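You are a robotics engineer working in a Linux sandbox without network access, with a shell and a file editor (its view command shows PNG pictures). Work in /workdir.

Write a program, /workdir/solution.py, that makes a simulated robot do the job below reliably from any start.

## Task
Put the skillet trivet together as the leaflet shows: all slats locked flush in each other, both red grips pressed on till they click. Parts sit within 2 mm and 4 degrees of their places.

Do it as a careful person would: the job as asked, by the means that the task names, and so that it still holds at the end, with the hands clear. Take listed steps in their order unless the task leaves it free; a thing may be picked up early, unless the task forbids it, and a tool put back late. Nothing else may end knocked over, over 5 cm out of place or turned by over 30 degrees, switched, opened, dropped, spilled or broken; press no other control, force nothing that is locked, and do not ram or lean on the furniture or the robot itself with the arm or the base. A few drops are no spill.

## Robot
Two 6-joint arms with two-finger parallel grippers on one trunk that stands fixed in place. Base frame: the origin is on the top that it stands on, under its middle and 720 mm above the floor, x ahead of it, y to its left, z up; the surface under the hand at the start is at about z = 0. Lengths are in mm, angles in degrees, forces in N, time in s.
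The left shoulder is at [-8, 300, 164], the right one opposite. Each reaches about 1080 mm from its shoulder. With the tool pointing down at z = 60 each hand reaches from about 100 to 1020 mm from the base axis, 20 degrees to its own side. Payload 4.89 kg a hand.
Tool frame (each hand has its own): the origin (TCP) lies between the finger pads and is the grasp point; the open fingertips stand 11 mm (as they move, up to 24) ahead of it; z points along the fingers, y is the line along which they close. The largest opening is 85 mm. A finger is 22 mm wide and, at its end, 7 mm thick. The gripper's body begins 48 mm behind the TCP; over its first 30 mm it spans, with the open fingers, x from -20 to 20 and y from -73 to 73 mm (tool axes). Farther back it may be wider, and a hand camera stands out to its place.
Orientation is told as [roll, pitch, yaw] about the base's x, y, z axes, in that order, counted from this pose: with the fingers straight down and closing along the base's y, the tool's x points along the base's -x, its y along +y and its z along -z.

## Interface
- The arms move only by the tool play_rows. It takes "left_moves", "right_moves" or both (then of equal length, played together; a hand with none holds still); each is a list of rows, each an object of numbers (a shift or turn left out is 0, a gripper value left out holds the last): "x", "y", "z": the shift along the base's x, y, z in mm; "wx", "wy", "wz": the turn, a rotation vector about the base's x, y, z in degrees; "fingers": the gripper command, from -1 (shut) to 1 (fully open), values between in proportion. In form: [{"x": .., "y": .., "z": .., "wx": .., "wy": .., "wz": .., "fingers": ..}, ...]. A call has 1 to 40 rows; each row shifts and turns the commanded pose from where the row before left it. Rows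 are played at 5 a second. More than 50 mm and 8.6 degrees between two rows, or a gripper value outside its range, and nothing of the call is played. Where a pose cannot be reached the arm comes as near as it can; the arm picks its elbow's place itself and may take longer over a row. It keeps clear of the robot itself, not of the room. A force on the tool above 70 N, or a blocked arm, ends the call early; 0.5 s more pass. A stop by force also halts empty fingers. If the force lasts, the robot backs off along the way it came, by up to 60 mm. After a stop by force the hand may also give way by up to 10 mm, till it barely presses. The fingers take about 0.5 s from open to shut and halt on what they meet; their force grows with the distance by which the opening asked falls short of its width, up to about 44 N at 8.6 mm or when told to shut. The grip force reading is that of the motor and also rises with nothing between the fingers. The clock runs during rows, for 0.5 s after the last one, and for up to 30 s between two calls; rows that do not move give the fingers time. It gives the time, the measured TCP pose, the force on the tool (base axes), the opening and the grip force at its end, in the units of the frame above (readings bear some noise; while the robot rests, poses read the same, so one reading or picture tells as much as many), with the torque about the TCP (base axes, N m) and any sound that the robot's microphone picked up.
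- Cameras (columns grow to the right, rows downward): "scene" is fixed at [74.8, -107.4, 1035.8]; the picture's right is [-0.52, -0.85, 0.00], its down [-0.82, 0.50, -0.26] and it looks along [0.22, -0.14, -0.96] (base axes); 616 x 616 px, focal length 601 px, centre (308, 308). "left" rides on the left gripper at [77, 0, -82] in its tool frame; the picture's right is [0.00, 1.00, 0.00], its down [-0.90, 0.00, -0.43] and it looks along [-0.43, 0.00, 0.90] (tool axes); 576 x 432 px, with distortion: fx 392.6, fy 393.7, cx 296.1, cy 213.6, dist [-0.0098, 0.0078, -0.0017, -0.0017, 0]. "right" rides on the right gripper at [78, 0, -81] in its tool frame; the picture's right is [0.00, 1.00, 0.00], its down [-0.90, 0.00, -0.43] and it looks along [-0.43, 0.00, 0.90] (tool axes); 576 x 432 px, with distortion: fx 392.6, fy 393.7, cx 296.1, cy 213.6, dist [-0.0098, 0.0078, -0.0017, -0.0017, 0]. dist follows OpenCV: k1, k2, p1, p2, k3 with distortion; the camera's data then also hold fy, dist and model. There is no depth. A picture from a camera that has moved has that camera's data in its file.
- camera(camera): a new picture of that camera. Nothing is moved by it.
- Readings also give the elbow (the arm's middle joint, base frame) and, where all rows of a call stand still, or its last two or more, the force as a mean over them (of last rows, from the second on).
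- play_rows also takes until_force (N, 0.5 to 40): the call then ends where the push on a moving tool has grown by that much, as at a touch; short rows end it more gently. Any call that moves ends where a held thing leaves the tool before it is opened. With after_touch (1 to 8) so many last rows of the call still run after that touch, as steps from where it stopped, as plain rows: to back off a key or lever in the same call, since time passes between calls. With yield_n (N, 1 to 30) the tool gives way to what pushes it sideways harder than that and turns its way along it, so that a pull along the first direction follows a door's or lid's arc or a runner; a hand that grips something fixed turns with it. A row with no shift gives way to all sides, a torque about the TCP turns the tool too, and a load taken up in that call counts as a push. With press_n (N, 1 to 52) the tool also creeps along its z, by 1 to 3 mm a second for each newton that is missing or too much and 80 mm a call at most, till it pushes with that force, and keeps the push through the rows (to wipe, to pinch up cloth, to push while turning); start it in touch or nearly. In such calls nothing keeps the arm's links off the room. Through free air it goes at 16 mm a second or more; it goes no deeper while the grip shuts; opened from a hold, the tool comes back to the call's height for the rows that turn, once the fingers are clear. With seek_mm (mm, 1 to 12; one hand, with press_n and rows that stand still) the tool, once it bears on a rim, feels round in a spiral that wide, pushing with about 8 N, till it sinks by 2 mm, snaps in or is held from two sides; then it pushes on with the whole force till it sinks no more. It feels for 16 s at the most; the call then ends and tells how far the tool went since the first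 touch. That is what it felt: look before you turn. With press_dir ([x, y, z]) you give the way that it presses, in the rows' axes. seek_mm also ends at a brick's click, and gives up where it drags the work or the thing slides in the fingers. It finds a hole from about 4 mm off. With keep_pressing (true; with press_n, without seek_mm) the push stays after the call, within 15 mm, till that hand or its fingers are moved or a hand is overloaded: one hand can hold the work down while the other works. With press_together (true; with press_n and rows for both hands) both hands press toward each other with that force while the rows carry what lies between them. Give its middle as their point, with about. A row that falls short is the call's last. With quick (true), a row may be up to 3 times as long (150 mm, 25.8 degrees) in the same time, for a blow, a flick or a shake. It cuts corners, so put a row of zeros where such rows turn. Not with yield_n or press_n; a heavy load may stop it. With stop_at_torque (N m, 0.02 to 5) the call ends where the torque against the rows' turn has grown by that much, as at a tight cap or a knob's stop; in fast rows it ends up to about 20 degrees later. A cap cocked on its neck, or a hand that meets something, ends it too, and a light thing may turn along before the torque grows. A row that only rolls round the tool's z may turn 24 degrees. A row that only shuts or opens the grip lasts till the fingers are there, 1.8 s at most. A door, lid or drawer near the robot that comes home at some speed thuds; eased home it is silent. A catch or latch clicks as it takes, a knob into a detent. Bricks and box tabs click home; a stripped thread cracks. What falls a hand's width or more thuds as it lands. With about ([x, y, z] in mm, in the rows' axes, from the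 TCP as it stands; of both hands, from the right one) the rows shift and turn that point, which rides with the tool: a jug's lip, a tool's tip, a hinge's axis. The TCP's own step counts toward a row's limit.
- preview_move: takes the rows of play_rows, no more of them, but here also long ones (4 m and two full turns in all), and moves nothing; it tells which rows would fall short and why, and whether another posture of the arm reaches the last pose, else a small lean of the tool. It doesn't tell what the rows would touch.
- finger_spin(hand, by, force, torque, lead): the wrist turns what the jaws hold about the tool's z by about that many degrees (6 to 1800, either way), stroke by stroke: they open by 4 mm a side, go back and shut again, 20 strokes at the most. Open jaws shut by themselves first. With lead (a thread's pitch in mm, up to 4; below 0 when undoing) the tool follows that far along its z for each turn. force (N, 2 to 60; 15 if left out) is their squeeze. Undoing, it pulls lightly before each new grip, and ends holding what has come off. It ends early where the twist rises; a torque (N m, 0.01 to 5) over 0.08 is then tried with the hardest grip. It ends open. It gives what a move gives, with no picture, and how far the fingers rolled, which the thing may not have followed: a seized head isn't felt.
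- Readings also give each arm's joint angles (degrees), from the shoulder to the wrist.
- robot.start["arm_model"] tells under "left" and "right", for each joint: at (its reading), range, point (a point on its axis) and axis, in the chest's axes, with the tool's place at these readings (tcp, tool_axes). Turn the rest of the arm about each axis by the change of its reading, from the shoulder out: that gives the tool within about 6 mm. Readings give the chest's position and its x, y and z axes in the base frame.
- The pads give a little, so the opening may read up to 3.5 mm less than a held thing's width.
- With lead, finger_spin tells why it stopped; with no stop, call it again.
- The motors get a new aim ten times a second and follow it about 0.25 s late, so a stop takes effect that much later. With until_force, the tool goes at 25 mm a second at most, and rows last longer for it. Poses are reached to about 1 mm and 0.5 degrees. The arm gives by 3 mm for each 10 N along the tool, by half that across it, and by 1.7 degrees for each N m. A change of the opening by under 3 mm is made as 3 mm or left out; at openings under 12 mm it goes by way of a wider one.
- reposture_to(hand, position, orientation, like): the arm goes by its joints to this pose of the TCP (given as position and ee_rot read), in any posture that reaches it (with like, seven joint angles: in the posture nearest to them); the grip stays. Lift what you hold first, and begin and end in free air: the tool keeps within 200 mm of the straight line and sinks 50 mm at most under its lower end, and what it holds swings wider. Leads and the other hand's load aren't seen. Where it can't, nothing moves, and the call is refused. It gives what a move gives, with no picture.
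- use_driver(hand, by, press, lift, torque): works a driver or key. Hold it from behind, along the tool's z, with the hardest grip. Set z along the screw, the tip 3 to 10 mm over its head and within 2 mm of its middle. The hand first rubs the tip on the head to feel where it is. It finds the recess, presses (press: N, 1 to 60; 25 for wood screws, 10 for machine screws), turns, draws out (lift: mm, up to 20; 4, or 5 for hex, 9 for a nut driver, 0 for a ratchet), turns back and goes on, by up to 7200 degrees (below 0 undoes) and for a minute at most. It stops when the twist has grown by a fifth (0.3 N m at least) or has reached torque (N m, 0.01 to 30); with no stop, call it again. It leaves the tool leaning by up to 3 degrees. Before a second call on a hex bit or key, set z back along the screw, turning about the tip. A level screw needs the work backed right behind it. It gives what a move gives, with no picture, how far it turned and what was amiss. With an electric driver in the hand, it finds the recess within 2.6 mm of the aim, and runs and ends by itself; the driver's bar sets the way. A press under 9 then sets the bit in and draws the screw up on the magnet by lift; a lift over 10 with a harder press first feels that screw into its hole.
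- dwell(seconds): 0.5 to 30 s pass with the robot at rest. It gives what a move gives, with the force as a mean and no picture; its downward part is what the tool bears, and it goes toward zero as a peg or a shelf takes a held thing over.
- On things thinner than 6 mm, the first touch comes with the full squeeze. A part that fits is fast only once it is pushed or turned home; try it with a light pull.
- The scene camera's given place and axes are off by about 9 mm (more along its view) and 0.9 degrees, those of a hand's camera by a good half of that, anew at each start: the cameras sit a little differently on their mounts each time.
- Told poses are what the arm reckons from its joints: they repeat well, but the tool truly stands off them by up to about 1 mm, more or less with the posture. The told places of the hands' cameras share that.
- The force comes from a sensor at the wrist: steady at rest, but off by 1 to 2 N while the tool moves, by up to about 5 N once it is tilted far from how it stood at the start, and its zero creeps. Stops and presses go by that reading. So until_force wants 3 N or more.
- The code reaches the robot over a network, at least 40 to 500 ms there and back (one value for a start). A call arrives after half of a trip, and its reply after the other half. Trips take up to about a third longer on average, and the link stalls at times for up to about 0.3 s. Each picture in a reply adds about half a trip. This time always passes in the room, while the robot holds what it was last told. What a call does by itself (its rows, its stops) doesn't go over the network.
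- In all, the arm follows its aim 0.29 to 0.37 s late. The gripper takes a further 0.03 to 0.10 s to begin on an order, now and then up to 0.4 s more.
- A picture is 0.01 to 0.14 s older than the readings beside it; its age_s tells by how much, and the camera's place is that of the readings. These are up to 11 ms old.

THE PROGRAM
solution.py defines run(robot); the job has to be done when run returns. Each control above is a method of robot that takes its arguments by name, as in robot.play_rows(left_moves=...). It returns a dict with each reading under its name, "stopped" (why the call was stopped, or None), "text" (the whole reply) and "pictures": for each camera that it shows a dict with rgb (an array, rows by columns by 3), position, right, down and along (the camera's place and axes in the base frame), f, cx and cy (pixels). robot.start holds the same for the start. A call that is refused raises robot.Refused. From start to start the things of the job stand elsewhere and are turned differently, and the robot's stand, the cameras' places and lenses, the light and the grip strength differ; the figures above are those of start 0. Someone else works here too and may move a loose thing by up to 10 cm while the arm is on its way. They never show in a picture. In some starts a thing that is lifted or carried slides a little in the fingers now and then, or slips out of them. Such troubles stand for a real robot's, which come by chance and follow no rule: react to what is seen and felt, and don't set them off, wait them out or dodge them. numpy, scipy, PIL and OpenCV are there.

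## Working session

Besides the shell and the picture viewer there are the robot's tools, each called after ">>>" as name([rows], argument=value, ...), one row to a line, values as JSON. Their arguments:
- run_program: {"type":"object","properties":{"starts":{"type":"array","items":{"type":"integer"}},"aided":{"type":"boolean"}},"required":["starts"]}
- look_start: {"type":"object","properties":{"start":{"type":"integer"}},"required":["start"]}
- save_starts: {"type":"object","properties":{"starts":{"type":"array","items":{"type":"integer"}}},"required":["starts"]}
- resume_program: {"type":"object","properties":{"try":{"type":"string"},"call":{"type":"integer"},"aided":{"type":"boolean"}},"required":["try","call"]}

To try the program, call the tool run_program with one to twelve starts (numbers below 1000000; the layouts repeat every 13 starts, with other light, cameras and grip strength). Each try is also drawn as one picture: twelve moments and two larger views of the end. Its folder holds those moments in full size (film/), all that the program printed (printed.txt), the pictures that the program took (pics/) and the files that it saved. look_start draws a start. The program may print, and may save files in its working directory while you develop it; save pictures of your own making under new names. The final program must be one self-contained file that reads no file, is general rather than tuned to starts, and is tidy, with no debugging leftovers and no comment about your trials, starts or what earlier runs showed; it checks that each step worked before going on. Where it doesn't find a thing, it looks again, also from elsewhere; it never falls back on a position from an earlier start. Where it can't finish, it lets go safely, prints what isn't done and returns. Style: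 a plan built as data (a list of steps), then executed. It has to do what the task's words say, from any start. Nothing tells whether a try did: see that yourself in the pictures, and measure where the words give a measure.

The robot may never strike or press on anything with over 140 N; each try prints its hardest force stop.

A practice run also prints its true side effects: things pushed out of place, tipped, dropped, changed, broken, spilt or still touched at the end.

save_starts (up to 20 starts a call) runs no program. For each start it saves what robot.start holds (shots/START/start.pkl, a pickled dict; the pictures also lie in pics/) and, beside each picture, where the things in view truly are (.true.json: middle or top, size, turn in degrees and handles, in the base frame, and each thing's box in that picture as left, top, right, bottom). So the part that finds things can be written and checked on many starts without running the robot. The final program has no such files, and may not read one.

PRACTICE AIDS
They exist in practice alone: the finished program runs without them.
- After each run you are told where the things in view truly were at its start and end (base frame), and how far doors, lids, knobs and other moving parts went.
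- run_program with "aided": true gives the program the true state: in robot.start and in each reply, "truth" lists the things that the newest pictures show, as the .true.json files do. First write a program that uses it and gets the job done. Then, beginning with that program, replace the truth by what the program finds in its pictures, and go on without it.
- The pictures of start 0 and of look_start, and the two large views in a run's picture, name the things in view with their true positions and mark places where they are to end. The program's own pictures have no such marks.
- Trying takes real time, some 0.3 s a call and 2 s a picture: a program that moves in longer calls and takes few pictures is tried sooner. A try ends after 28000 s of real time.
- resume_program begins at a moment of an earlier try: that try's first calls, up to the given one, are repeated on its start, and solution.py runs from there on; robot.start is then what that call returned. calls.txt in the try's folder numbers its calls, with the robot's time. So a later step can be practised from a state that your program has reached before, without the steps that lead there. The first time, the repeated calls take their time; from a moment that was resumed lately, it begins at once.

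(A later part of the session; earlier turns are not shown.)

```bash
cd /workdir; cat dev/src/85_handling.py
```

```text
# ---------------------------------------------------------------- choosing an arm and a hold

CARRY_HEIGHT = CLUTTER + 16.0       # of a carried part's underside
FITTING_DEPTH = {"pale": 13.0, "dark": 13.0, "red": 12.0}    # how far down a part the fingers may go to seat it
FLIPS = np.array([np.eye(4), turn("z", 180)])
QUARTER = turn("x", 90)             # from a part's frame to its frame once it is rolled back by a quarter turn
PASSING_PLAY = 30                   # by so much the fingers that take a part over are opened wider than it is
PASSING_WAY = 80.0                  # from so far back they come
FARTHEST_DRAWN = 42.0               # the plate may be drawn so far from its place


def hold_on(part, offset, lean, depth, gap):
    """The tool's pose in the part's frame, with the lowest corner of the fingertips that far under its top."""
    pose, tip = turn("y", lean) @ FINGERS_DOWN, finger_reach(gap)
    lowest = place(pose, np.array([[-11, 0, tip], [11, 0, tip]]))[:, 2].min()
    return shift(offset - place(pose, (tip - 4) * UP)[0], 0, part.half[2] - depth - lowest) @ pose


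def touch_on(part, offset, lean):
    """The tool's pose in the part's frame, with the shut fingertips resting on its top at offset."""
    pose = turn("y", lean) @ FINGERS_DOWN
    return shift(*((offset, 0, part.half[2]) - place(pose, np.array([-11 * np.sign(lean), 0, finger_reach(0)])))) @ pose


def lowest_tip(tool, gap):
    return place(tool, finger_boxes(gap)[0])[:, 2].min()


def lifted(tools, part):
    """The tool poses that carry the part, given those that hold it where it is."""
    return shift(z=CARRY_HEIGHT - part.corners()[:, 2].min()) @ tools


def tipped(part, degrees):
    """The pose, in its own frame, of the part tipped over one of its lower edges."""
    angle = np.radians(abs(degrees))
    return shift(z=part.half[2] * (np.cos(angle) - 1) + part.half[1] * np.sin(angle)) @ turn("x", degrees)


@dataclass
class Handling:
    """One way to take a part and to put it somewhere."""
    cost: float
    arm: Arm
    part: Thing
    grasp: np.ndarray       # the tool's pose in the part's frame
    tip: np.ndarray         # how the shutting fingers tip the part, where they have to come aslant
    opening: int
    target: Thing = None
    put: np.ndarray = None  # the tool's pose with the part at target

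    def take(self, pose):
        """The tool pose that takes the part, if that lies at pose."""
        return pose @ self.tip @ self.grasp


class Chooser:
    """Weighs the ways in which the arms could move a part."""

    def __init__(self, arms, planner, scene):
        self.arms, self.planner, self.scene = arms, planner, scene
        self.random = np.random.default_rng(2)
        self.used = []      # tool poses that were tried before; where the job is still to do, another may do better

    @staticmethod
    def holds(arm, part, fitting):
        """Holds, with the angles by which they tip the part, and their costs.

        For fitting, the camera has to show the part's end.
        """
        half = part.half[0]
        if fitting:
            offsets = [x for x in np.arange(-2, 3) * (20 if part.kind == GRIP else PITCH) if abs(x) < half - 5]
            choices = product(offsets, (0, 10, -10, 20, -20), [0])
        else:
            choices = product(np.linspace(14 - half, half - 14, 7), (0, 15, -15, 30, -30, 42, -42, 52, -52),
                              (0, 12, -12, 22, -22))
        offsets, leans, tips = np.array(list(choices)).T
        depths = np.where(tips, 12, FITTING_DEPTH[part.kind.colour] if fitting else 2 * part.half[2] - 4.5)
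        holds = np.array([hold_on(part, *choice, 2 * part.half[1]) for choice in zip(offsets, leans, depths)])
        end = np.array([-half, 0, part.half[2]])
        cameras = holds @ arm.mount
        sight = place_each(inverse(cameras), end[None])[:, 0]
        costs = (0.3 * np.abs(leans) + 0.6 * np.abs(tips) + 0.04 * np.abs(offsets)
                 + 0.08 * np.abs(cameras[:, 0, 3] - end[0]) + 15 * (offsets + half < 45))
        keep = (np.abs(sight[:, 1]) < 0.49 * sight[:, 2]) & (offsets + half > 30) | (not fitting)
        return holds[keep], tips[keep], costs[keep]

    def tightness(self, arm, tools, part, gap):
        """What it costs to be near the limits, or near the other arm's shoulder, at these poses and over them."""
        top = min(part.corners()[:, 2].max(), CLUTTER)
        margin = np.min([self.planner.clearance(arm, poses, gap, dip_under=top)
                         for poses in (tools, lifted(tools, part))], axis=0)
        body = place_each(tools, hand_spheres(gap)[-4:, :3]) - self.planner.other(arm).shoulder
        crowding = np.maximum(290 - norm(body[..., :2]).min(1), 0)
        return np.where(margin > 0, 0.4 * np.maximum(18 - margin, 0) + 0.1 * crowding, np.inf)

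    def staleness(self, tools):
        """What it costs that these poses were tried before."""
        return sum(20 * ((norm((tools - used)[:, :3, 3]) < 12) & (norm((tools - used)[:, :3, 0]) < 0.12))
                   for used in self.used)

    def finger_room(self, tools, part, gap):
        """The gap between the shutting fingers and the things beside the part to be taken."""
        corners = np.concatenate(finger_boxes(gap)[:4] + finger_boxes(2 * part.half[1])[:2])
        points = place_each(tools, np.r_[corners, corners * (0, 1, 1)])
        others = [solid for thing in self.scene.things if thing is not part for solid in thing.solids()]
        return np.min([np.full(len(tools), 10.0)] + [other.distance(points).min(1) for other in others
                                                    if other.distance(part.top()).min() < 70], axis=0)

    def takes(self, part, fitting, least_room=0.5):
        """All ways to take the part that leave the fingers that much room, the best first."""
        ways = []
        width = round(2 * part.half[1])
        for arm in self.arms:
            holds, tips, costs = self.holds(arm, part, fitting)
            grasps = (FLIPS[:, None] @ holds).reshape(-1, 4, 4)
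            tips = np.tile([tipped(part, degrees) for degrees in tips], (2, 1, 1))
            tools = part.pose @ tips @ grasps
            wide, narrow = (self.finger_room(tools, part, width + play) for play in (14, 9))
            tight = (wide < 3) & (tips[:, 2, 2] > 0.99)
            room = np.where(tight, narrow, wide)
            costs = (np.tile(costs, 2) + self.tightness(arm, tools, part, width + 14) + self.staleness(tools)
                     + 0.1 * effort(arm, arm.tool, tools)[0] + 4 * tight + 3 * np.maximum(4 - room, 0)
                     + np.where(room > least_room, 10 * np.maximum(0.5 - room, 0), np.inf))
            ways += [Handling(costs[k], arm, part, grasps[k], tips[k], width + (9 if tight[k] else 14))
                     for k in np.flatnonzero(np.isfinite(costs))]
        return sorted(ways, key=lambda way: way.cost)

    def onward(self, takes, target):
        """Those of the takes with which the part can be put at target, the best first."""
        ways = []
        for arm in self.arms:
            own = [way for way in takes if way.arm is arm]
            if not own:
                continue
            starts = np.array([way.take(way.part.pose) for way in own])
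            puts = target.pose @ FLIPS[:, None] @ np.array([way.grasp for way in own])
            costs = np.array([self.tightness(arm, tools, target, own[0].opening) + self.staleness(tools)
                              + 0.15 * np.diag(effort(arm, starts, tools)) for tools in puts])
            ways += [replace(own[k], cost=own[k].cost + costs[flip, k], target=target, put=puts[flip, k])
                     for k, flip in enumerate(costs.argmin(0)) if np.isfinite(costs[flip, k])]
        return sorted(ways, key=lambda way: way.cost)

    def fittings(self, part, target):
        return self.onward(self.takes(part, fitting=True), target)

    @staticmethod
    def varied(ways, count):
        """The best few ways for each arm and part, each with another hold."""
        groups = {}
        for way in ways:
            group = groups.setdefault((way.arm, way.part), [])
            if len(group) < count and not any(np.allclose(way.take(np.eye(4)), other.take(np.eye(4))) for other in group):
                group.append(way)
        return sorted(sum(groups.values(), []), key=lambda way: way.cost)

    def puts(self, arm, target):
        """The tool poses that would put the held part at target, the best first."""
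        tools = target.pose @ FLIPS @ inverse(arm.load.pose)
        costs = self.tightness(arm, tools, target, arm.gap + 14) + 0.15 * effort(arm, arm.tool, tools)[0]
        return [tools[k] for k in costs.argsort() if np.isfinite(costs[k])]

    def presses(self, part):
        """Arms, each with a tool pose that sets its shut fingertips on the seated part, the best first."""
        offsets, leans = np.array(list(product(np.arange(-2, 3) * (7 if part.kind == GRIP else PITCH),
                                               (0, 12, -12, 24, -24)))).T
        touches = np.array([touch_on(part, *choice) for choice in zip(offsets, leans)])
        tools = (part.pose @ FLIPS[:, None] @ touches).reshape(-1, 4, 4)
        choices = []
        for arm in self.arms:
            costs = (np.tile(0.4 * np.abs(leans) + 30 * np.abs(offsets) / part.half[0], 2)
                     + self.tightness(arm, tools, part, 0) + effort(arm, arm.tool, tools)[0])
            choices += [(costs[k], arm, tools[k]) for k in costs.argsort()[:4] if np.isfinite(costs[k])]
        return [choice[1:] for choice in sorted(choices, key=lambda choice: choice[0])]

    def access(self, target):
        """With how many holds a part could be fitted at target."""
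        body, count = solid_spheres(target), 0
        for arm in self.arms:
            if arm.links(arm.tool).clearance(body[None, :, :3], body[:, 3], ["foot"])[0] < FOOT_MARGIN:
                return 0
            tools = (target.pose @ FLIPS[:, None] @ self.holds(arm, target, fitting=True)[0]).reshape(-1, 4, 4)
            count += np.isfinite(self.tightness(arm, tools, target, 2 * target.half[1] + 14)).sum()
        return count

    def plate_shift(self, drawn):
        """The shift of the plate, which was drawn that far already, that best opens its slots up; it may be none."""
        plate, angles = self.scene.plate, np.radians(np.arange(0, 360, 30))
        offsets = np.concatenate([way * np.c_[np.cos(angles), np.sin(angles), 0 * angles] for way in (20, 30, 40)])
        rim = place(plate.pose, rim_edges().points + 10 * rim_edges().outward)

        def has_room(offset):
            front = (rim + offset)[plate.distance(rim + offset) > 14]
            return self.scene.room.bare(front) and all(
                other.distance(np.r_[front, front - offset / 2]).min() > 3 for other in self.scene.parts)

        def worth(offset):
            targets = [plate.at(shift(*offset) @ plate.pose).seated(slot) for slot in SLOTS if slot not in plate.filled]
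            return sum(np.sqrt(min(self.access(target), 10)) for target in targets) - norm(offset) / 100

        return max([np.zeros(3), *filter(has_room, offsets[norm(offsets + drawn) < FARTHEST_DRAWN])], key=worth)

    def tugs(self, offset):
        """Ways to draw the plate along offset by a pair of its pegs or by the grip on them."""
        plate, ways = self.scene.plate, []
        for arm, slot in product(self.arms, [slot for slot in SLOTS if slot.kind == GRIP]):
            handle = plate.seated(slot if slot in plate.filled else replace(slot, kind=PEG_PAIR, yaw=0))
            width, leans = round(2 * handle.half[1]), np.array([0, 15, -15])
            grasps = (FLIPS[:, None] @ [hold_on(handle, 0, lean, 8, width) for lean in leans]).reshape(-1, 4, 4)
            tools = handle.pose @ grasps
            costs = (np.tile(np.abs(leans), 2) + 0.1 * effort(arm, arm.tool, tools)[0] + self.staleness(tools)
                     + sum(self.tightness(arm, shift(*end) @ tools, handle, width + 14) for end in (0 * offset, offset)))
            ways += [Handling(costs[k], arm, handle, grasps[k], np.eye(4), width + 14)
                     for k in np.flatnonzero(np.isfinite(costs))]
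        return ways

    @staticmethod
    def patch(spot):
        """Points on the table that have to be free for a part to be set down there and taken again."""
        along = np.linspace(-12 - spot.half[0], spot.half[0] + 12, 25)
        return place(spot.pose, np.array(list(product(along, np.linspace(-30, 30, 7), [-spot.half[2]]))))

    def is_free(self, spot, part=None):
        """Whether nothing but that part is known to lie near the spot."""
        points = self.patch(spot)
        return (self.scene.room.bare(points)
                and self.scene.plate.distance(points).min() > (6 if self.scene.plate_known else 90)
                and all(other.distance(points).min() > 6 for other in self.scene.parts if other is not part))

    def free_spots(self, part, near):
        """The part at places on the bare table that leave room for the fingers, the nearest first."""
        middles = self.scene.plate.middle[:2] + self.random.uniform(-WORK_RADIUS, WORK_RADIUS, (4000, 2))
        roomy = (middles[:, 0] > 130) & (cdist(middles, [arm.shoulder[:2] for arm in self.arms]).min(1) > 200)
        middles = middles[roomy]
        spots = (part.at(level_pose(x, y, part.half[2], self.random.uniform(-180, 180)))
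                 for x, y in middles[norm(middles - near[:2]).argsort()])
        return (spot for spot in spots if self.is_free(spot, part))

    def staging(self, part, target):
        """Ways to move the part to a spot from which it can be fitted at target, the best first."""
        takes = self.takes(part, fitting=False)
        takes = [way for arm in self.arms for way in [way for way in takes if way.arm is arm][:12]]
        ways, spots = [], 0
        for spot in islice(self.free_spots(part, (part.middle + 2 * target.middle) / 3), 150 * bool(takes)):
            there = self.onward(takes, spot)
            then = there and self.fittings(spot, target)
            if then:
                ways += [replace(way, cost=way.cost + 2 * then[0].cost - 0.5 * min(len(then), 10)) for way in there]
                spots += 1
            if spots == 10:
                break
        return sorted(ways, key=lambda way: way.cost)

    @staticmethod
    def counter_holds(part, grasp):
        """Holds on the part turned by a quarter that keep clear of a hand at grasp, and their costs, the best first."""
        turned = Thing(part.kind, np.eye(4), part.roll - 90)
        offsets, leans = np.array(list(product(np.linspace(12 - part.half[0], part.half[0] - 12, 9), (0, 25, -25)))).T
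        holds = np.array([hold_on(turned, *choice, min(2 * turned.half[2] - 3, 16), 2 * turned.half[1])
                          for choice in zip(offsets, leans)])
        holds = (FLIPS[:, None] @ holds).reshape(-1, 4, 4)
        giving, taking = hand_spheres(2 * part.half[1] + 14), hand_spheres(2 * turned.half[1] + PASSING_PLAY)
        between = place_each(QUARTER @ holds, taking[:, :3])[:, :, None] - place(grasp, giving[:, :3])
        gaps = (norm(between) - taking[:, 3:] - giving[:, 3]).min((1, 2))
        costs = np.tile(0.3 * np.abs(leans) + 0.05 * np.abs(offsets - grasp[0, 3]), 2) + 0.6 * np.maximum(35 - gaps, 0)
        order = [k for k in costs.argsort() if gaps[k] > 4]
        return holds[order], costs[order]

    def passes(self, part):
        """Ways to take the part so that the other hand can take it over, the best first."""
        ways = [(way, self.counter_holds(part, way.grasp)[1]) for way in self.takes(part, fitting=False)[:400]]
        return sorted((replace(way, cost=way.cost + costs[0]) for way, costs in ways if len(costs)),
                      key=lambda way: way.cost)

    def meetings(self, giver, taker):
        """Tool poses of the giver and the taker at which the held part can pass aslant between them, the best first."""
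        grasp = inverse(giver.load.pose)
        holds, hold_costs = self.counter_holds(giver.load, grasp)
        places = np.array([level_pose(x, y, 80, yaw)
                           for x, y, yaw in product(range(200, 651, 75), range(-375, 376, 75), range(0, 360, 20))])
        givings = places @ turn("x", -45) @ grasp
        margins = self.planner.clearance(giver, givings, giver.gap, giver.load)
        costs = 0.2 * effort(giver, giver.tool, givings)[0] + 15 * (self.scene.plate.distance(places[:, :3, 3]) < 110)
        choices = []
        for hold, hold_cost in zip(holds[:4], hold_costs):
            takings = places @ turn("x", 45) @ hold
            margin = np.min([margins] + [self.planner.clearance(taker, takings @ shift(z=-back), taker.gap)
                                         for back in (0, PASSING_WAY)], axis=0)
            choices += [(hold_cost + costs[k] + max(12 - margin[k], 0), givings[k], takings[k])
                        for k in np.flatnonzero(margin > 0)]
        for _, giving, taking in sorted(choices, key=lambda choice: choice[0]):
            rival = giver.spheres(giving[None], MOVING_LINKS)
            if (self.planner.apart(taker, (taking @ shift(z=-PASSING_WAY))[None], *rival)[0] > -6
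                    and taker.links(taking).clearance(rival[0][None], rival[1])[0] > ARM_MARGIN):
                yield giving, taking
```

```bash
cd /workdir; cat dev/src/88_handler.py dev/src/90_job.py dev/src/99_run.py
```

```text
# ---------------------------------------------------------------- moving loose parts

class Handler:
    """Takes parts up, carries them and sets them down."""

    def __init__(self, arms, planner, scene, survey):
        self.arms, self.planner, self.scene, self.survey = arms, planner, scene, survey
        self.chooser = Chooser(arms, planner, scene)
        self.drawn = np.zeros(3)        # how far the plate was drawn from its place

    def look(self, arm):
        view = self.scene.develop(self.scene.shoot(arm))
        return view, self.scene.watch(view, arm.held(view.tool))

    def approach(self, ways, higher=0.0):
        """Brings an open hand over a part in the first of these ways that has a free route; returns that or None."""
        ways = self.chooser.varied(ways, 4)
        for way, later in [(way, [way.put]) for way in ways if way.target] + [(way, []) for way in ways]:
            way.arm.grip(way.opening)
            take = way.take(way.part.pose)
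            if self.planner.travel(way.arm, shift(z=higher) @ lifted(take, way.part), then=[take, *later]):
                self.chooser.used.append(take)
                if way.arm.reaches(take):
                    return way
        return None

    def grasp(self, way, part, deeper=0.0):
        """Takes the part from under the hand, and feels from its width whether it lay on its side."""
        arm, take = way.arm, way.take(part.pose)
        if arm.lower(take[2, 3] - deeper, force=8, step=5) > 3 + 2 * deeper:
            raise Trouble(f"the fingers met something beside the {part.kind.name}")
        arm.grip(0)
        as_upright, on_side = np.abs(arm.gap - np.array(part.kind.size[1:]))
        if min(as_upright, on_side) > 2.5:
            raise Trouble(f"the fingers didn't get hold of the {part.kind.name}")
        roll = ON_SIDE if on_side < as_upright else UPRIGHT if part.roll == ON_SIDE else part.roll
        off = (inverse(take) @ arm.tool)[:3, 3] * (1, 0, 1)
        arm.load = Thing(part.kind, shift(*-off) @ inverse(way.grasp), roll)
        self.scene.regain(part)
        arm.rise(lifted(take, part)[2, 3])

    def pick(self, ways):
        """Takes a part up by sight in the first of these ways that has a free route; returns that or None."""
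        way = self.approach(ways)
        if way is None:
            return None
        arm = way.arm
        view, fits = self.look(arm)
        if way.part not in fits:
            self.scene.lose(way.part)
            raise Trouble(f"the {way.part.kind.name} isn't where it lay")
        part = way.part.at(levelled(way.part.at(self.scene.seen(view, way.part))))
        if part.kind == GRIP and shows_holes(view, fits[way.part].thing):
            part.roll = UPSIDE_DOWN
        arm.settle(lifted(way.take(part.pose), part))
        self.scene.lose(way.part)
        self.grasp(way, part)
        return way

    def carry(self, arm, target):
        """Brings the held part over target, and tells whether that could be done."""
        for put in self.chooser.puts(arm, target):
            if self.planner.travel(arm, lifted(put, target), then=[put]) and arm.reaches(put):
                return True
            self.chooser.used.append(put)
        return False

    @staticmethod
    def put_at(arm, pose):
        """The tool pose, near the present one, that would put the held part at pose."""
        tools = pose @ FLIPS @ inverse(arm.load.pose)
        return max(tools, key=lambda tool: tool[:3, 1] @ arm.tool[:3, 1])

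    def let_go(self, arm):
        part, = arm.held(arm.tool)
        arm.load = None
        self.scene.miss(part)
        return part

    def release(self, arm, play):
        part = self.let_go(arm)
        arm.grip(2 * part.half[1] + play)
        arm.rise(arm.tool[2, 3] + CARRY_HEIGHT + 2 - lowest_tip(arm.tool, arm.gap))
        return part

    def looks_free(self, arm, spot):
        """Whether a picture from over the spot shows nothing in the way there."""
        view, _ = self.look(arm)
        view.paint(view.clear, arm.held(view.tool)[0].corners(9), 0)
        points = self.chooser.patch(spot)
        warm = view.shows(points) & (sample(view.warmth, view.project(points)) > 0.33)
        return self.chooser.is_free(spot) and warm.sum() < 3

    def set_down(self, arm, spots=(), known=True):
        """Puts the held part on the first of these spots, or else on the nearest, that is free and in reach.

        Unless it is known how the part will lie, it is left to be looked for.
        """
        part, = arm.held(arm.tool)
        tried, spot = [], part.at(levelled(part))
        for other in chain(spots, islice(self.chooser.free_spots(part, part.middle), 150)):
            if len(tried) < 5 and all(norm(other.middle - earlier.middle) > 70 for earlier in tried) and self.carry(arm, other):
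                tried.append(spot := other)
                if self.looks_free(arm, spot):
                    break
        short = arm.lower(self.put_at(arm, spot.pose)[2, 3] - (1.5 if known else 7), force=12)
        part = self.release(arm, 14)
        if known and short < 6:
            self.scene.add(part.at(levelled(part)), (3, 3, 2))

    def stage(self, part, target):
        """Moves the part to a spot from which it can be fitted at target, and tells whether there was a way."""
        ways = self.chooser.staging(part, target)
        way = self.pick(ways)
        if way is not None:
            spots = dict.fromkeys(other.target for other in [way] + ways)
            self.set_down(way.arm, spots if way.arm.load.roll == part.roll else ())
        return way is not None

    def clear_away(self, part):
        """Moves the part to a free spot, and tells whether there was a way."""
        way = self.pick(self.chooser.takes(part, fitting=False))
        if way is not None:
            self.set_down(way.arm, (spot for spot in islice(self.chooser.free_spots(way.arm.load, part.middle), 150)
                                    if norm(spot.middle - part.middle) > 60))
        return way is not None

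    def open_up(self, slot):
        """Draws the plate a little way off, if the slot lies too near to an arm's base."""
        plate = self.scene.plate
        if self.chooser.access(plate.seated(slot)) >= 4:
            return
        offset = self.chooser.plate_shift(self.drawn)
        way = self.approach(self.chooser.tugs(offset)) if offset.any() else None
        if way is None:
            return
        arm, expected = way.arm, plate.pose
        view, fits = self.look(arm)
        take = self.scene.seen(view, plate) @ inverse(expected) @ way.take(way.part.pose) if plate in fits else None
        if take is None or norm((plate.pose - expected)[:3, 3]) > 10:
            self.scene.lose(plate)
            raise Trouble("the plate isn't where it lay")
        arm.settle(lifted(take, way.part))
        if arm.lower(take[2, 3], force=8, step=5) > 3:
            raise Trouble(f"the fingers met something beside the {way.part.kind.name}")
        arm.grip(0)
        if abs(arm.gap - 2 * way.part.half[1]) > 3.5:
            raise Trouble(f"the fingers didn't get hold of the {way.part.kind.name}")
        before = arm.tool
        arm.feel(offset, force=30)
        moved = (arm.tool - before)[:3, 3] * (1, 1, 0)
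        self.drawn, plate.pose = self.drawn + moved, shift(*moved) @ plate.pose
        self.scene.tracker.put(plate, (3, 3, 2))
        arm.grip(way.opening)
        arm.rise(lifted(take, way.part)[2, 3])

    def hand_over(self, giver):
        """Passes the held part aslant to the other hand, which turns it by a quarter; returns that arm."""
        taker, turned = self.planner.other(giver), Thing(giver.load.kind, np.eye(4), (giver.load.roll - 90) % 360)
        opening = 2 * turned.half[1] + PASSING_PLAY
        taker.grip(opening)
        for giving, taking in islice(self.chooser.meetings(giver, taker), 0, 30, 6):
            ready = taking @ shift(z=-PASSING_WAY)
            if self.planner.travel(giver, giving) and self.planner.thread(taker, ready) and taker.reaches(taking):
                break
        else:
            raise Trouble("the hands can't meet")
        try:
            taker.settle(ready)
            taker.feel((taking - taker.tool)[:3, 3], force=8, step=4)
            taker.grip(0)
            if abs(taker.gap - 2 * turned.half[1]) > 2.5:
                raise Trouble(f"the {taker.hand} hand didn't get hold of the {turned.kind.name}")
        except Trouble:
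            taker.grip(opening)
            taker.move(ready, CARRYING)
            raise
        pose = inverse(taker.tool) @ giver.tool @ giver.load.pose @ QUARTER
        pose[1, 3] = 0
        giver.load, taker.load = None, turned.at(pose)
        giver.grip(giver.gap + 14)
        giver.move(giver.tool @ shift(z=-PASSING_WAY), 15)
        return taker

    def turn_over(self, part):
        """Rolls a part that has toppled back by a quarter turn, and tells whether there was a way."""
        way = self.pick(self.chooser.passes(part))
        if way is not None:
            arm = self.hand_over(way.arm) if way.arm.load.roll != UPRIGHT else way.arm
            self.set_down(arm, known=part.kind == GRIP)
        return way is not None

    def rescue(self, stray):
        """Moves a part that lies aslant, on the plate or hard by another one to a free spot."""
        way = self.approach(self.chooser.takes(stray, fitting=False, least_room=-2.5), higher=45)
        if way is not None:
            way.arm.settle(shift(z=45) @ lifted(way.take(stray.pose), stray))
            self.grasp(way, stray, deeper=3)
            self.set_down(way.arm, known=False)
        elif not any(self.clear_away(part) for part in list(self.scene.parts) if part.distance(stray.top()).min() < 25):
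            raise Trouble(f"the fingers can't get at the fallen {stray.kind.name}")

    def gather(self):
        """Finds each part that has gone astray, and sees that it lies flat and free on the table."""
        for _ in range(8):
            if not self.scene.lost:
                return
            lost = self.scene.lost[0]

            def found():
                return lost not in self.scene.lost

            if not self.survey.search_near(lost.middle, found):
                stray = find_stray(self.survey, lost)
                if stray is not None:
                    self.rescue(stray)
                elif not self.survey.search_all(found):
                    self.scene.lost.remove(lost)

    def recover(self):
        """Gets both hands empty, out of any contact and clear of each other."""
        for arm in self.arms:
            if arm.dropped:
                self.let_go(arm)
            if arm.load is None and arm.gap > 3 and lowest_tip(arm.tool, arm.gap) < CARRY_HEIGHT:
                arm.grip(arm.gap + 6)
            lowest = min([lowest_tip(arm.tool, arm.gap)] + [part.corners()[:, 2].min() for part in arm.held(arm.tool)])
            arm.rise(arm.tool[2, 3] - lowest + CARRY_HEIGHT + (40 if arm.load is None else 15))
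        for arm in self.arms:
            if arm.load is not None:
                self.set_down(arm, known=arm.load.kind == GRIP)
        self.planner.part_arms()
# ---------------------------------------------------------------- putting the trivet together

NUDGE = (1.5, 1.5, 0.7)     # by how much fitting a part may shift the plate
FLUSH = 2.0                 # a seated part's top is felt within this of its height
SET_BACK = 6.0              # a dark slat is first stood in the notches this far along from its place


class Job:
    """The robot's skills for this job. Each raises Trouble where it didn't work, and can then be begun again."""

    def __init__(self, robot):
        self.readings = dict(robot.start, snapped=False)
        self.arms = [Arm(robot, hand, self.readings) for hand in HANDS]
        room = Room(self.arms)
        self.planner, self.scene = Planner(self.arms, room), Scene(self.arms, room)
        self.survey = Survey(self.arms, self.planner, self.scene)
        self.handler = Handler(self.arms, self.planner, self.scene, self.survey)
        self.chooser, self.plate = self.handler.chooser, self.scene.plate

    def need_plate(self):
        if not self.survey.seek(self.plate.middle, lambda: self.scene.plate_known):
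            raise Trouble("the plate is nowhere to be seen")

    def fetch(self, slot):
        """Gets a part for the slot into a hand that can fit it, by way of a free spot if need be."""
        for tried in range(6):
            self.handler.gather()
            self.need_plate()
            if not self.survey.seek(self.plate.middle, lambda: self.scene.loose(slot.kind)):
                self.scene.miss(self.plate.seated(slot))
                raise Trouble(f"no {slot.kind.name} is to be seen")
            self.handler.open_up(slot)
            target, parts = self.plate.seated(slot), self.scene.loose(slot.kind)
            upright = [part for part in parts if part.roll == UPRIGHT]
            way = self.handler.pick(sorted((way for part in upright for way in self.chooser.fittings(part, target)),
                                           key=lambda way: way.cost))
            if way is not None and way.arm.load.roll == UPRIGHT:
                return way.arm
            if way is not None:
                self.handler.set_down(way.arm, known=slot.kind == GRIP)
            elif not (any(self.handler.stage(part, target) for part in upright)
                      or any(self.handler.turn_over(part) for part in parts if part not in upright)
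                      or tried % 2 and any(self.handler.clear_away(part) for part in parts)):
                self.survey.look_round(parts[0].middle)
        raise Trouble(f"no arm can bring a {slot.kind.name} to its place")

    def aim(self, arm, slot):
        """Lines the held part up over its slot by sight, and returns the tool pose that seats it."""
        seen_from_afar = False
        for _ in range(5):
            if not self.handler.carry(arm, self.plate.seated(slot)):
                raise Trouble("the slot is out of this arm's reach")
            view = self.scene.develop(self.scene.shoot(arm))
            if self.scene.watch_plate(view, arm.held(view.tool)) or seen_from_afar and self.scene.plate_known:
                target = Thing(slot.kind, self.scene.seen(view, self.plate) @ slot_pose(slot))
                put = self.handler.put_at(arm, target.pose)
                error = step_between(arm.tool, lifted(put, target))
                if norm(error[:3]) < 5 and norm(error[3:]) < 3:
                    arm.settle(lifted(put, target))
                    return put
            else:
                view = self.survey.inspect([arm], place(self.plate.pose, rim_edges().points[::6]), (150, 200))
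                seen_from_afar = self.scene.watch_plate(view, arm.held(view.tool)) is not None
                if not seen_from_afar:
                    self.scene.lose(self.plate)
                    raise Trouble("the plate isn't where it lay")
        raise Trouble(f"the {slot.kind.name} doesn't line up with its slot")

    def insert(self, arm, slot):
        """Lowers a pale slat or a grip into its slot, and lets go."""
        put = self.aim(arm, slot)
        self.readings["snapped"] = False
        went_in = arm.find_way_down(put[2, 3] - 1.5, force=12, allowed=6.5 if slot.kind == GRIP else 5.0)
        self.scene.tracker.put(self.plate, NUDGE)
        if not went_in:
            raise Trouble(f"the {slot.kind.name} didn't go into its slot")
        self.handler.release(arm, 10)

    def cross(self, arm, slot):
        """Fits a dark slat, which the fingers can't follow between the pale ones, and lets go.

        It is stood on its teeth in their notches, taken anew by its very top, and slid along till it drops in.
        """
        target = self.plate.seated(slot)
        base = min((other.shoulder for other in self.arms), key=lambda shoulder: norm(shoulder - target.middle))
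        way = np.copysign(1, (target.middle - base) @ target.pose[:3, 0])
        put = self.aim(arm, replace(slot, y=way * SET_BACK))
        on_top = put[2, 3] + CLUTTER - lowest_tip(put, arm.gap)     # the fingertips are level with the pale slats
        self.scene.tracker.put(self.plate, NUDGE)
        if not arm.find_way_down(on_top + 1, force=14, allowed=5.0):
            raise Trouble(f"the {slot.kind.name} didn't go into the notches")
        arm.grip(arm.gap + 7)
        arm.rise(on_top + 5)
        arm.grip(0)
        standing = shift(z=target.half[2]) @ self.plate.seated(replace(slot, y=way * SET_BACK)).pose
        arm.load = arm.load.at(inverse(arm.tool) @ standing)
        arm.play([as_row(-way * SET_BACK / 4 * target.pose[:3, 0])] * 4 + [STILL] * 3, press_n=6, press_dir=DOWNWARD)
        if arm.tool[2, 3] > on_top + 1 and not arm.find_way_down(on_top - 1, force=12, allowed=3.0):
            raise Trouble(f"the {slot.kind.name} didn't drop into its slot")
        self.handler.release(arm, 10)

    def press(self, slot):
        """Presses the part home with shut fingers; returns the arm that did if it is felt to be flush, else None."""
        part = self.plate.seated(slot)
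        for arm, touch in self.chooser.presses(part):
            arm.grip(0)
            if self.planner.travel(arm, shift(z=19) @ touch, then=[touch]):
                break
        else:
            raise Trouble(f"no hand can get to the {slot.kind.name}")
        for force in (20, 40) if slot.kind == GRIP else (15,):
            arm.lower(touch[2, 3] - 20, force, step=2)
            if self.readings["snapped"]:
                break
        if slot.kind == GRIP and not self.readings["snapped"]:
            arm.play([STILL] * 15, press_n=52, press_dir=DOWNWARD)
        proud = arm.tool[2, 3] - touch[2, 3]
        arm.rise(touch[2, 3] + max(proud, 0) + 30)
        self.scene.tracker.put(self.plate, NUDGE)
        return arm if -2 * FLUSH < proud < FLUSH else None

    def doubtful(self, slots, arms):
        """Those of the slots that no picture shows with the part in its place."""
        for _ in range(3):
            if slots:
                parts = [self.plate.seated(slot) for slot in slots]
                rim = place(self.plate.pose, rim_edges().points[::6])
                view = self.survey.inspect(arms, np.concatenate([rim] + [part.top() for part in parts]), (180, 230))
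                if self.plate in self.scene.watch(view, [part for part, slot in zip(parts, slots)
                                                         if slot not in self.plate.filled]):
                    slots = [slot for slot in slots if not self.scene.shows_seated(view, slot)]
        return slots

    def seat(self, slot):
        """Gets a part into the slot, unless an earlier go has left one there, and makes sure that it is home."""
        self.need_plate()
        astray = self.scene.lost or self.scene.missing(slot.kind) > 0
        seen = astray and not self.doubtful([slot], self.arms)
        if not seen:
            (self.cross if slot.kind.colour == "dark" else self.insert)(self.fetch(slot), slot)
        arm = self.press(slot)
        heard, self.readings["snapped"] = self.readings["snapped"] and slot.kind == GRIP, False
        if arm is None or not (seen or heard) and self.doubtful([slot], [arm]):
            if seen:
                self.scene.miss(self.plate.seated(slot))
                self.handler.gather()
            raise Trouble(f"the {slot.kind.name} isn't flush in its slot")
        self.scene.fill(slot)

    def look_over(self):
        """Makes sure that the upper parts are all in their places, and takes the hands away."""
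        self.need_plate()
        slots = self.doubtful([slot for slot in SLOTS if slot.kind.colour != "pale"], self.arms)
        self.planner.part_arms()
        if slots:
            raise Trouble("not seen in place: " + ", ".join(slot.kind.name for slot in slots))
# ---------------------------------------------------------------- the plan

@dataclass
class Step:
    name: str
    action: object
    arguments: tuple = ()
    tries: int = 3


def make_plan(job):
    return [Step("find the plate", job.survey.find_plate),
            *(Step(f"look at the room on the {arm.hand}", job.survey.look_aside, (arm,)) for arm in job.arms),
            *(Step(f"calibrate the {arm.hand} camera", job.survey.calibrate, (arm,)) for arm in job.arms),
            Step("look behind the plate", job.survey.look_past_plate),
            Step("find the parts", job.survey.find_parts),
            *(Step(f"seat part {number}, a {slot.kind.name}", job.seat, (slot,), 9)
              for number, slot in enumerate(SLOTS, 1)),
            Step("look the trivet over", job.look_over)]


def attempt(job, step, refused):
    """Does the step, beginning again after any trouble, and tells whether it worked."""
    for tried in range(step.tries):
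        try:
            if tried:
                job.handler.recover()
            step.action(*step.arguments)
            return True
        except (Trouble, refused) as trouble:
            print(f"{step.name}: {trouble}")
    return False


def run(robot):
    job = Job(robot)
    plan = make_plan(job)
    for done, step in enumerate(plan):
        if not attempt(job, step, robot.Refused):
            attempt(job, Step("let go and take the hands away", job.handler.recover), robot.Refused)
            print("Not done:", "; ".join(left.name for left in plan[done:]))
            return
    print("The trivet is put together.")
```

```bash
cd /workdir; cat dev/off.py; cat dev/log.py; cat dev/lg.sh; cat dev/ed.py; cat dev/mocks.sh; ls runs | tail -30
```

```text
# offline helpers: exec this
import sys,glob,pickle,time,json
for _f in sorted(glob.glob('/workdir/dev/src/*.py')): exec(compile(open(_f).read(),_f,'exec'))
np.set_printoptions(precision=2,suppress=True,linewidth=170)
SH={'left':np.array([60,420,164.]),'right':np.array([60,-420,164.])}
def tool_of(last,h): return shift(*last[h+'_position'])@turn('xyz',last[h+'_ee_rot'])@FINGERS_DOWN
def shot(run,n):
    d=pickle.load(open(glob.glob((run if run[0]=='/' else f'/workdir/runs/{run}*')+f'/shot{n:03d}.pkl')[0],'rb')); d['picture']['rgb']=cv2.imdecode(d['picture']['rgb'],-1)
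    s=Shot.__new__(Shot); s.__dict__.update(d)
    s.things=[Thing(KN[k],p,r,[SLOTS[i] for i in f]) for k,p,r,f in d['things']]
    s.load=d['load'] and Thing(KN[d['load'][0]],d['load'][1],d['load'][2]); return s
def sview(s,corr=None,margin=6):
    v=View(s,s.correction if corr is None else corr,margin); v.develop(s.tint); return v
def mkview(pic,h,last,delta=np.zeros(6),tint=None,margin=5):
    rd=dict(last); arms=[Arm.__new__(Arm) for _ in range(2)]
    for a,k in zip(arms,(h,'left' if h=='right' else 'right')): a.hand=k; a.readings=rd; a.shoulder=SH[k]; a.load=None
    arms[0].mount=inverse(arms[0].tool)@camera_pose(pic)
    v=View(Shot(*arms,pic),delta,margin); v.develop(tint); return v
def heightmap(height,outline,things=()):
    im=cv2.applyColorMap((height/270*255).astype('u1'),cv2.COLORMAP_JET); im=cv2.resize(im,None,fx=3,fy=3,interpolation=cv2.INTER_NEAREST)
    px=lambda p:(((p[:,:2]-ROOM_LOW[:2])/CELL+.5)*3)[:,::-1].round().astype('i4')
    cv2.polylines(im,[px(outline)],True,(255,255,255))
    for t in things: cv2.polylines(im,[cv2.convexHull(px(t.corners()))],True,(0,255,0) if t.kind.colour=='pale' else (255,255,0))
    return np.ascontiguousarray(im[::-1,::-1])
KN={k.name:k for k in PART_KINDS}; KN['plate']=PLATE; KN['trivet grip']=GRIP; KN['trivet plate']=PLATE
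def tthing(t):
    k=KN[t['name']]; c=t['centre']
    return Thing(k,level_pose(c[0],c[1],4 if k==PLATE else c[2],t['yaw']+(90 if k==GRIP else 0)))
def tthings(T): return [tthing(t) for t in T if t['name'] in KN]
def draw(v,things=(),sc=1,mask=True,gamma=.7,col=(0,255,0)):
    im=((v.rgb[...,::-1]/255.)**gamma*255).astype('u1'); im=cv2.resize(im,None,fx=sc,fy=sc,interpolation=cv2.INTER_CUBIC)
    if mask:
        cs,_=cv2.findContours((v.clear<.5).astype('u1'),cv2.RETR_LIST,cv2.CHAIN_APPROX_NONE); cv2.drawContours(im,[(c*sc).astype('i4') for c in cs],-1,(255,0,255))
    for t in things:
        p=Probe(v,t,[]); 
        if not len(p.pixels): continue
        o,f=p.residuals(1.5)
        for q,ok in zip((p.pixels+.5)*sc-.5,f&(abs(o)<1.2+.4*p.scale+1.5*p.slack)): cv2.circle(im,(int(round(q[0])),int(round(q[1]))),0 if sc==1 else 1,col if ok else (0,0,255),-1)
    return im
def mont(ims,cols,out='/tmp/a.png'):
    ims=list(ims)
    while len(ims)%cols: ims.append(np.zeros_like(ims[0]))
    cv2.imwrite(out,np.vstack([np.hstack(ims[i:i+cols]) for i in range(0,len(ims),cols)]))
def oldlog(run):
    for e in pickle.load(open(f'/workdir/runs/{run}/log.pkl','rb')):
        if e[1]!='scene': yield e[0],e[1],e[2]['pictures'][e[1]],e[3],e[2].get('truth',[])
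exec(open('/workdir/dev/layouts.py').read())
def allpics():
    for i in range(13):
        s=pickle.load(open(f'/workdir/shots/{i}/start.pkl','rb'))
        for h in('left','right'): yield f's{i}{h[0]}',h,s['pictures'][h],s,tthings(layout(i))
    for r in (0,2,3,5,9,11):
        for k,(n,h,pic,last,T) in enumerate(oldlog(f'007_start{r}')): yield f'r{r}.{k}{h[0]}',h,pic,last,tthings(T)

def loadjob(path):
    S=pickle.load(open(glob.glob(path)[0],'rb'))
    class R: start=S['readings']
    j=Job(R); room=j.scene.room; room.height=S['height']; room.widen(S['outline']); room.measure()
    for a,m in zip(j.arms,S['mounts']): a.mount=m
    for k,p,r,f in S['things']:
        if k=='plate': j.plate.pose=p; j.plate.filled[:]=[SLOTS[i] for i in f]; j.scene.tracker.put(j.plate)
        else: j.scene.add(Thing(KN[k],p,r))
    return j
def terms(planner,*a,**k):
    import inspect,textwrap
    src=open('/workdir/dev/src/76_planner.py').read(); src=textwrap.dedent(src[src.index('    def clearance'):src.index('    @staticmethod\n    def apart')]).replace('np.min([','np.array([').replace('], axis=0)','])')
    g=dict(globals()); exec(src,g); return g['clearance'](planner,*a,**k).T
TERMS='slack floor trunk cam-forearm foot otherfoot wrist-trunk othercol otherbase2 head headwrist wall wall2'.split()
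def tr(run,ns,name):
    for n in ns:
        s=shot(run,n); print(n,[(t['centre'],t['yaw'],t['tilt'],t['foot_top_z']) for t in s.truth or [] if name in t['name'] or 'plate' in t['name']])
# ---- dev logging (not part of the final program)
import sys,pickle,time,os
np.set_printoptions(precision=2,suppress=True,linewidth=200)
_L=open('log.txt','w',buffering=1); _t0=time.time(); _S={'n':0,'calls':0,'clock':0,'truth':None,'shots':[]}
import builtins
_print=builtins.print
def L(*a): _print(f"[{_S['calls']}|{_S['clock']:.0f}]",*a,file=_L)
def sidx(k): return SLOTS.index(replace(k,y=0) if k.kind.colour=='dark' else k)
def st(T): return np.r_[T[:3,3],tool_angles(T)].round(1).tolist()
def nm(t): return ''.join(w[0] for w in t.kind.name.split())+('' if t.roll==0 else f'/{t.roll}')+f"({t.middle[0]:.1f},{t.middle[1]:.1f},{t.middle[2]:.1f})@{heading(t.pose):.1f}"
class Spy:
    def __init__(s,r): s.r=r; s.start=r.start; s.Refused=r.Refused
    def __getattr__(s,name):
        def f(**kw):
            rep=_S['hook'](s.r,name,kw) if _S.get('hook') else getattr(s.r,name)(**kw); _S['calls']+=1
            if rep.get('clock'): _S['clock']=rep['clock']
            if rep.get('truth'): _S['truth']=rep['truth']
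            if name=='preview_move':
                if 'fall short' in rep['text']: L('PREVIEW',rep['text'][:200])
            elif name!='camera':
                h='left' if 'left_moves' in kw else 'right'; rows=kw.get(h+'_moves',[])
                ex=[l for l in rep['text'].split('\n') if l.startswith('heard')]
                L(' ',h[0],len(rows),{k:v for k,v in kw.items() if not k.endswith('moves')} or '',rep[h+'_position'],rep[h+'_ee_rot'],'F',rep[h+'_ft_force'],'gap',rep[h+'_finger_gap'],(rep['stopped'] or '')[:110],ex or '')
            return rep
        return f
def wrap(cls,name,after):
    f=getattr(cls,name)
    def g(*a,**k):
        t=time.process_time(); r=f(*a,**k); after(r,time.process_time()-t,*a,**k); return r
    setattr(cls,name,g)
def terr(t):
    best=None
    for q in _S['truth'] or []:
        n={'trivet plate':'plate','trivet grip':'red grip'}.get(q['name'],q['name'])
        if n==t.kind.name:
            e=np.r_[t.middle[:2]-q['centre'][:2],wrapped(heading(t.pose)-q['yaw']-(90 if t.kind==GRIP else 0),180)]
            if best is None or norm(e[:2])<norm(best[:2]): best=e
    return '' if best is None else f'err{best.round(1).tolist()}'
def _shot(r,dt,s,arm,tool=None):
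    if tool is None:
        r.n=_S['n']; _S['n']+=1; L('SHOT',r.n,arm.hand,st(r.tool))
        d=dict(vars(r)); d['picture']=dict(r.picture); d['picture']['rgb']=cv2.imencode('.png',np.asarray(r.picture['rgb']))[1]
        d.update(correction=s.tracker.correction(arm.hand),tint=s.tints[arm.hand],truth=_S['truth'],things=[(t.kind.name,t.pose,t.roll,[SLOTS.index(k) for k in t.filled]) for t in s.things],load=arm.load and (arm.load.kind.name,arm.load.pose,arm.load.roll))
        pickle.dump(d,open(f'shot{r.n:03d}.pkl','wb'))
wrap(Scene,'shoot',_shot)
wrap(Scene,'watch_plate',lambda r,dt,s,v,*a:L('   plate',r and f'{r.in_view:.2f} {r.support:.2f} {nm(s.plate)} {terr(s.plate)}','known' if s.plate_known else 'UNKNOWN',s.tracker.correction(v.hand),s.tracker.mount_spread(v.hand).max().round(2)))
wrap(Scene,'watch_parts',lambda r,dt,s,v,*a:L('   parts',len(r),'of',len(s.parts),'hints',len(s.hints),f'{dt:.1f}s'))
wrap(Scene,'add',lambda r,dt,s,p,*a:L('   +',nm(p),terr(p)))
wrap(Scene,'miss',lambda r,dt,s,p:L('   miss',nm(p),'lost',len(s.lost)))
wrap(Chooser,'plate_shift',lambda r,dt,s,*a:L('PLATE_SHIFT',r,f'{dt:.1f}s'))
wrap(Scene,'lose',lambda r,dt,s,p:L('   -',nm(p),'lost',len(s.lost)))
wrap(Planner,'route',lambda r,dt,s,arm,goal,round_other:(r is None or len(r)>2 or dt>.5) and L('  route',arm.hand,st(goal),None if r is None else len(r),round_other,f'{dt:.1f}s'))
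wrap(Planner,'park',lambda r,dt,s,arm,*a:L('  park',arm.hand,r,f'{dt:.1f}s'))
_P=[]
def print(*a): L('PRINT',*a); _P.append(' '.join(map(str,a))[:110])
wrap(Handler,'pick',lambda r,dt,s,ways:L('NO PICK',len(ways)) if r is None else L('PICKED',r.arm.hand,nm(r.part),f'cost {r.cost:.1f}','grasp',st(r.grasp),'open',r.opening))
wrap(Job,'aim',lambda r,dt,s,arm,slot:L('AIM',sidx(slot),st(r),'now',st(arm.tool)))
wrap(Job,'press',lambda r,dt,s,slot:L('PRESS',r and r.hand,s.readings['snapped']))
def _seated(r,dt,s,view,slot):
    part=Thing(slot.kind,s.seen(view,s.plate)@slot_pose(slot)); f=fit(view,part,(1.5,1.0,0.4,0.3,0.3,0.7))
    L('CHECK',SLOTS.index(slot),bool(r),f'{f.in_view:.2f} {f.support:.2f} ends {f.ends_found},{f.ends_missing}',pose_twist(inverse(part.pose)@f.thing.pose))
wrap(Scene,'shows_seated',_seated)
for _n in 'set_down hand_over turn_over rescue clear_away looks_free recover'.split():
    wrap(Handler,_n,lambda r,dt,s,*a,_n=_n,**k:L(_n.upper(),r if isinstance(r,(bool,np.bool_)) else '',f'{dt:.1f}s'))
_locate=locate
def locate(views,lost,*a):
    t=time.process_time(); r=_locate(views,lost,*a); L('LOCATE',len(views),nm(lost),'->',r and (nm(r),round(np.degrees(np.arcsin(r.pose[2,0])),1),terr(r)),f'{time.process_time()-t:.1f}s'); return r
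wrap(Chooser,'staging',lambda r,dt,s,p,t:L('STAGING',nm(p),[(w.arm.hand,round(w.cost),nm(w.target)) for w in r[:2]],f'{dt:.1f}s'))
_run=run
_attempt=attempt
def attempt(job,step,refused):
    L('STEP',step.name); _S['step']=step.name; ok=_attempt(job,step,refused)
    return ok
wrap(Job,'__init__',lambda r,dt,s,robot:_S.update(job=s))
def dump(name):
    j=_S['job']; room=j.scene.room; rd={k:v for k,v in j.arms[0].readings.items()}
    pickle.dump(dict(height=room.height,outline=room.outline,things=[(t.kind.name,t.pose,t.roll,[SLOTS.index(k) for k in t.filled]) for t in j.scene.things],readings=rd,mounts=[a.mount for a in j.arms],state=j.scene.tracker.state[:12]),open(name,'wb'))
wrap(Survey,'find_parts',lambda r,dt,s:(dump('survey.pkl'),L('SURVEY done',len(s.scene.parts))))
def run(robot):
    try: _run(Spy(robot))
    finally: dump('end.pkl'); _print(len(_P)-1,'troubles;',_P[-2:],_S['n'],'shots; real',round(time.time()-_t0),'cpu',round(time.process_time()))
#!/bin/bash
# lg.sh run from to : log lines of calls from..to
awk -F'[][|]' -v a=$2 -v b=$3 '$2>=a && $2<=b' /workdir/runs/$1*/log.txt | sed 's/: the force on the tool changed by as much as was asked.*/ TOUCH/; s/known \[.*//; s/\.0\([],]\)/\1/g; s/, /,/g; s/{.until_force.: \([0-9]*\)}/uf\1/' | cut -c1-${W:-150}
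def sub(f,*pairs):
    import glob
    f=glob.glob('/workdir/dev/src/'+f+'*')[0] if not f.endswith('.py') else f
    s=open(f).read()
    for a,b in zip(pairs[::2],pairs[1::2]):
        assert a in s,(f,a)
        s=s.replace(a,b)
    open(f,'w').write(s)
def between(f,a,b,new):
    import glob
    f=glob.glob('/workdir/dev/src/'+f+'*')[0] if not f.endswith('.py') else f
    s=open(f).read(); i=s.index(a); j=s.index(b,i) if b else len(s)
    open(f,'w').write(s[:i]+new+s[j:])
#!/bin/bash
# mocks.sh "layouts" opts...
L="$1"; shift
echo $L | tr ' ' '\n' | xargs -P2 -I{} sh -c "timeout 280 python3 /workdir/dev/mock.py {} $* > /tmp/mock{}.out 2>&1"
for i in $L; do tail -n 40 /tmp/mock$i.out | cut -c1-130 | uniq -c | sed 's/^ *//' | grep -v "put together" | tail -${T:-6}; done
012_start7
012_start8
012_start9
013_start0
013_start11
013_start12
013_start3
013_start4
013_start5
013_start6
013_start7
013_start8
013_start9
014_start9
015_start9
016_start9
017_start8
018_start8
019_start13
019_start14
019_start15
019_start16
019_start17
019_start18
019_start19
019_start20
019_start21
019_start22
019_start23
019_start25
```

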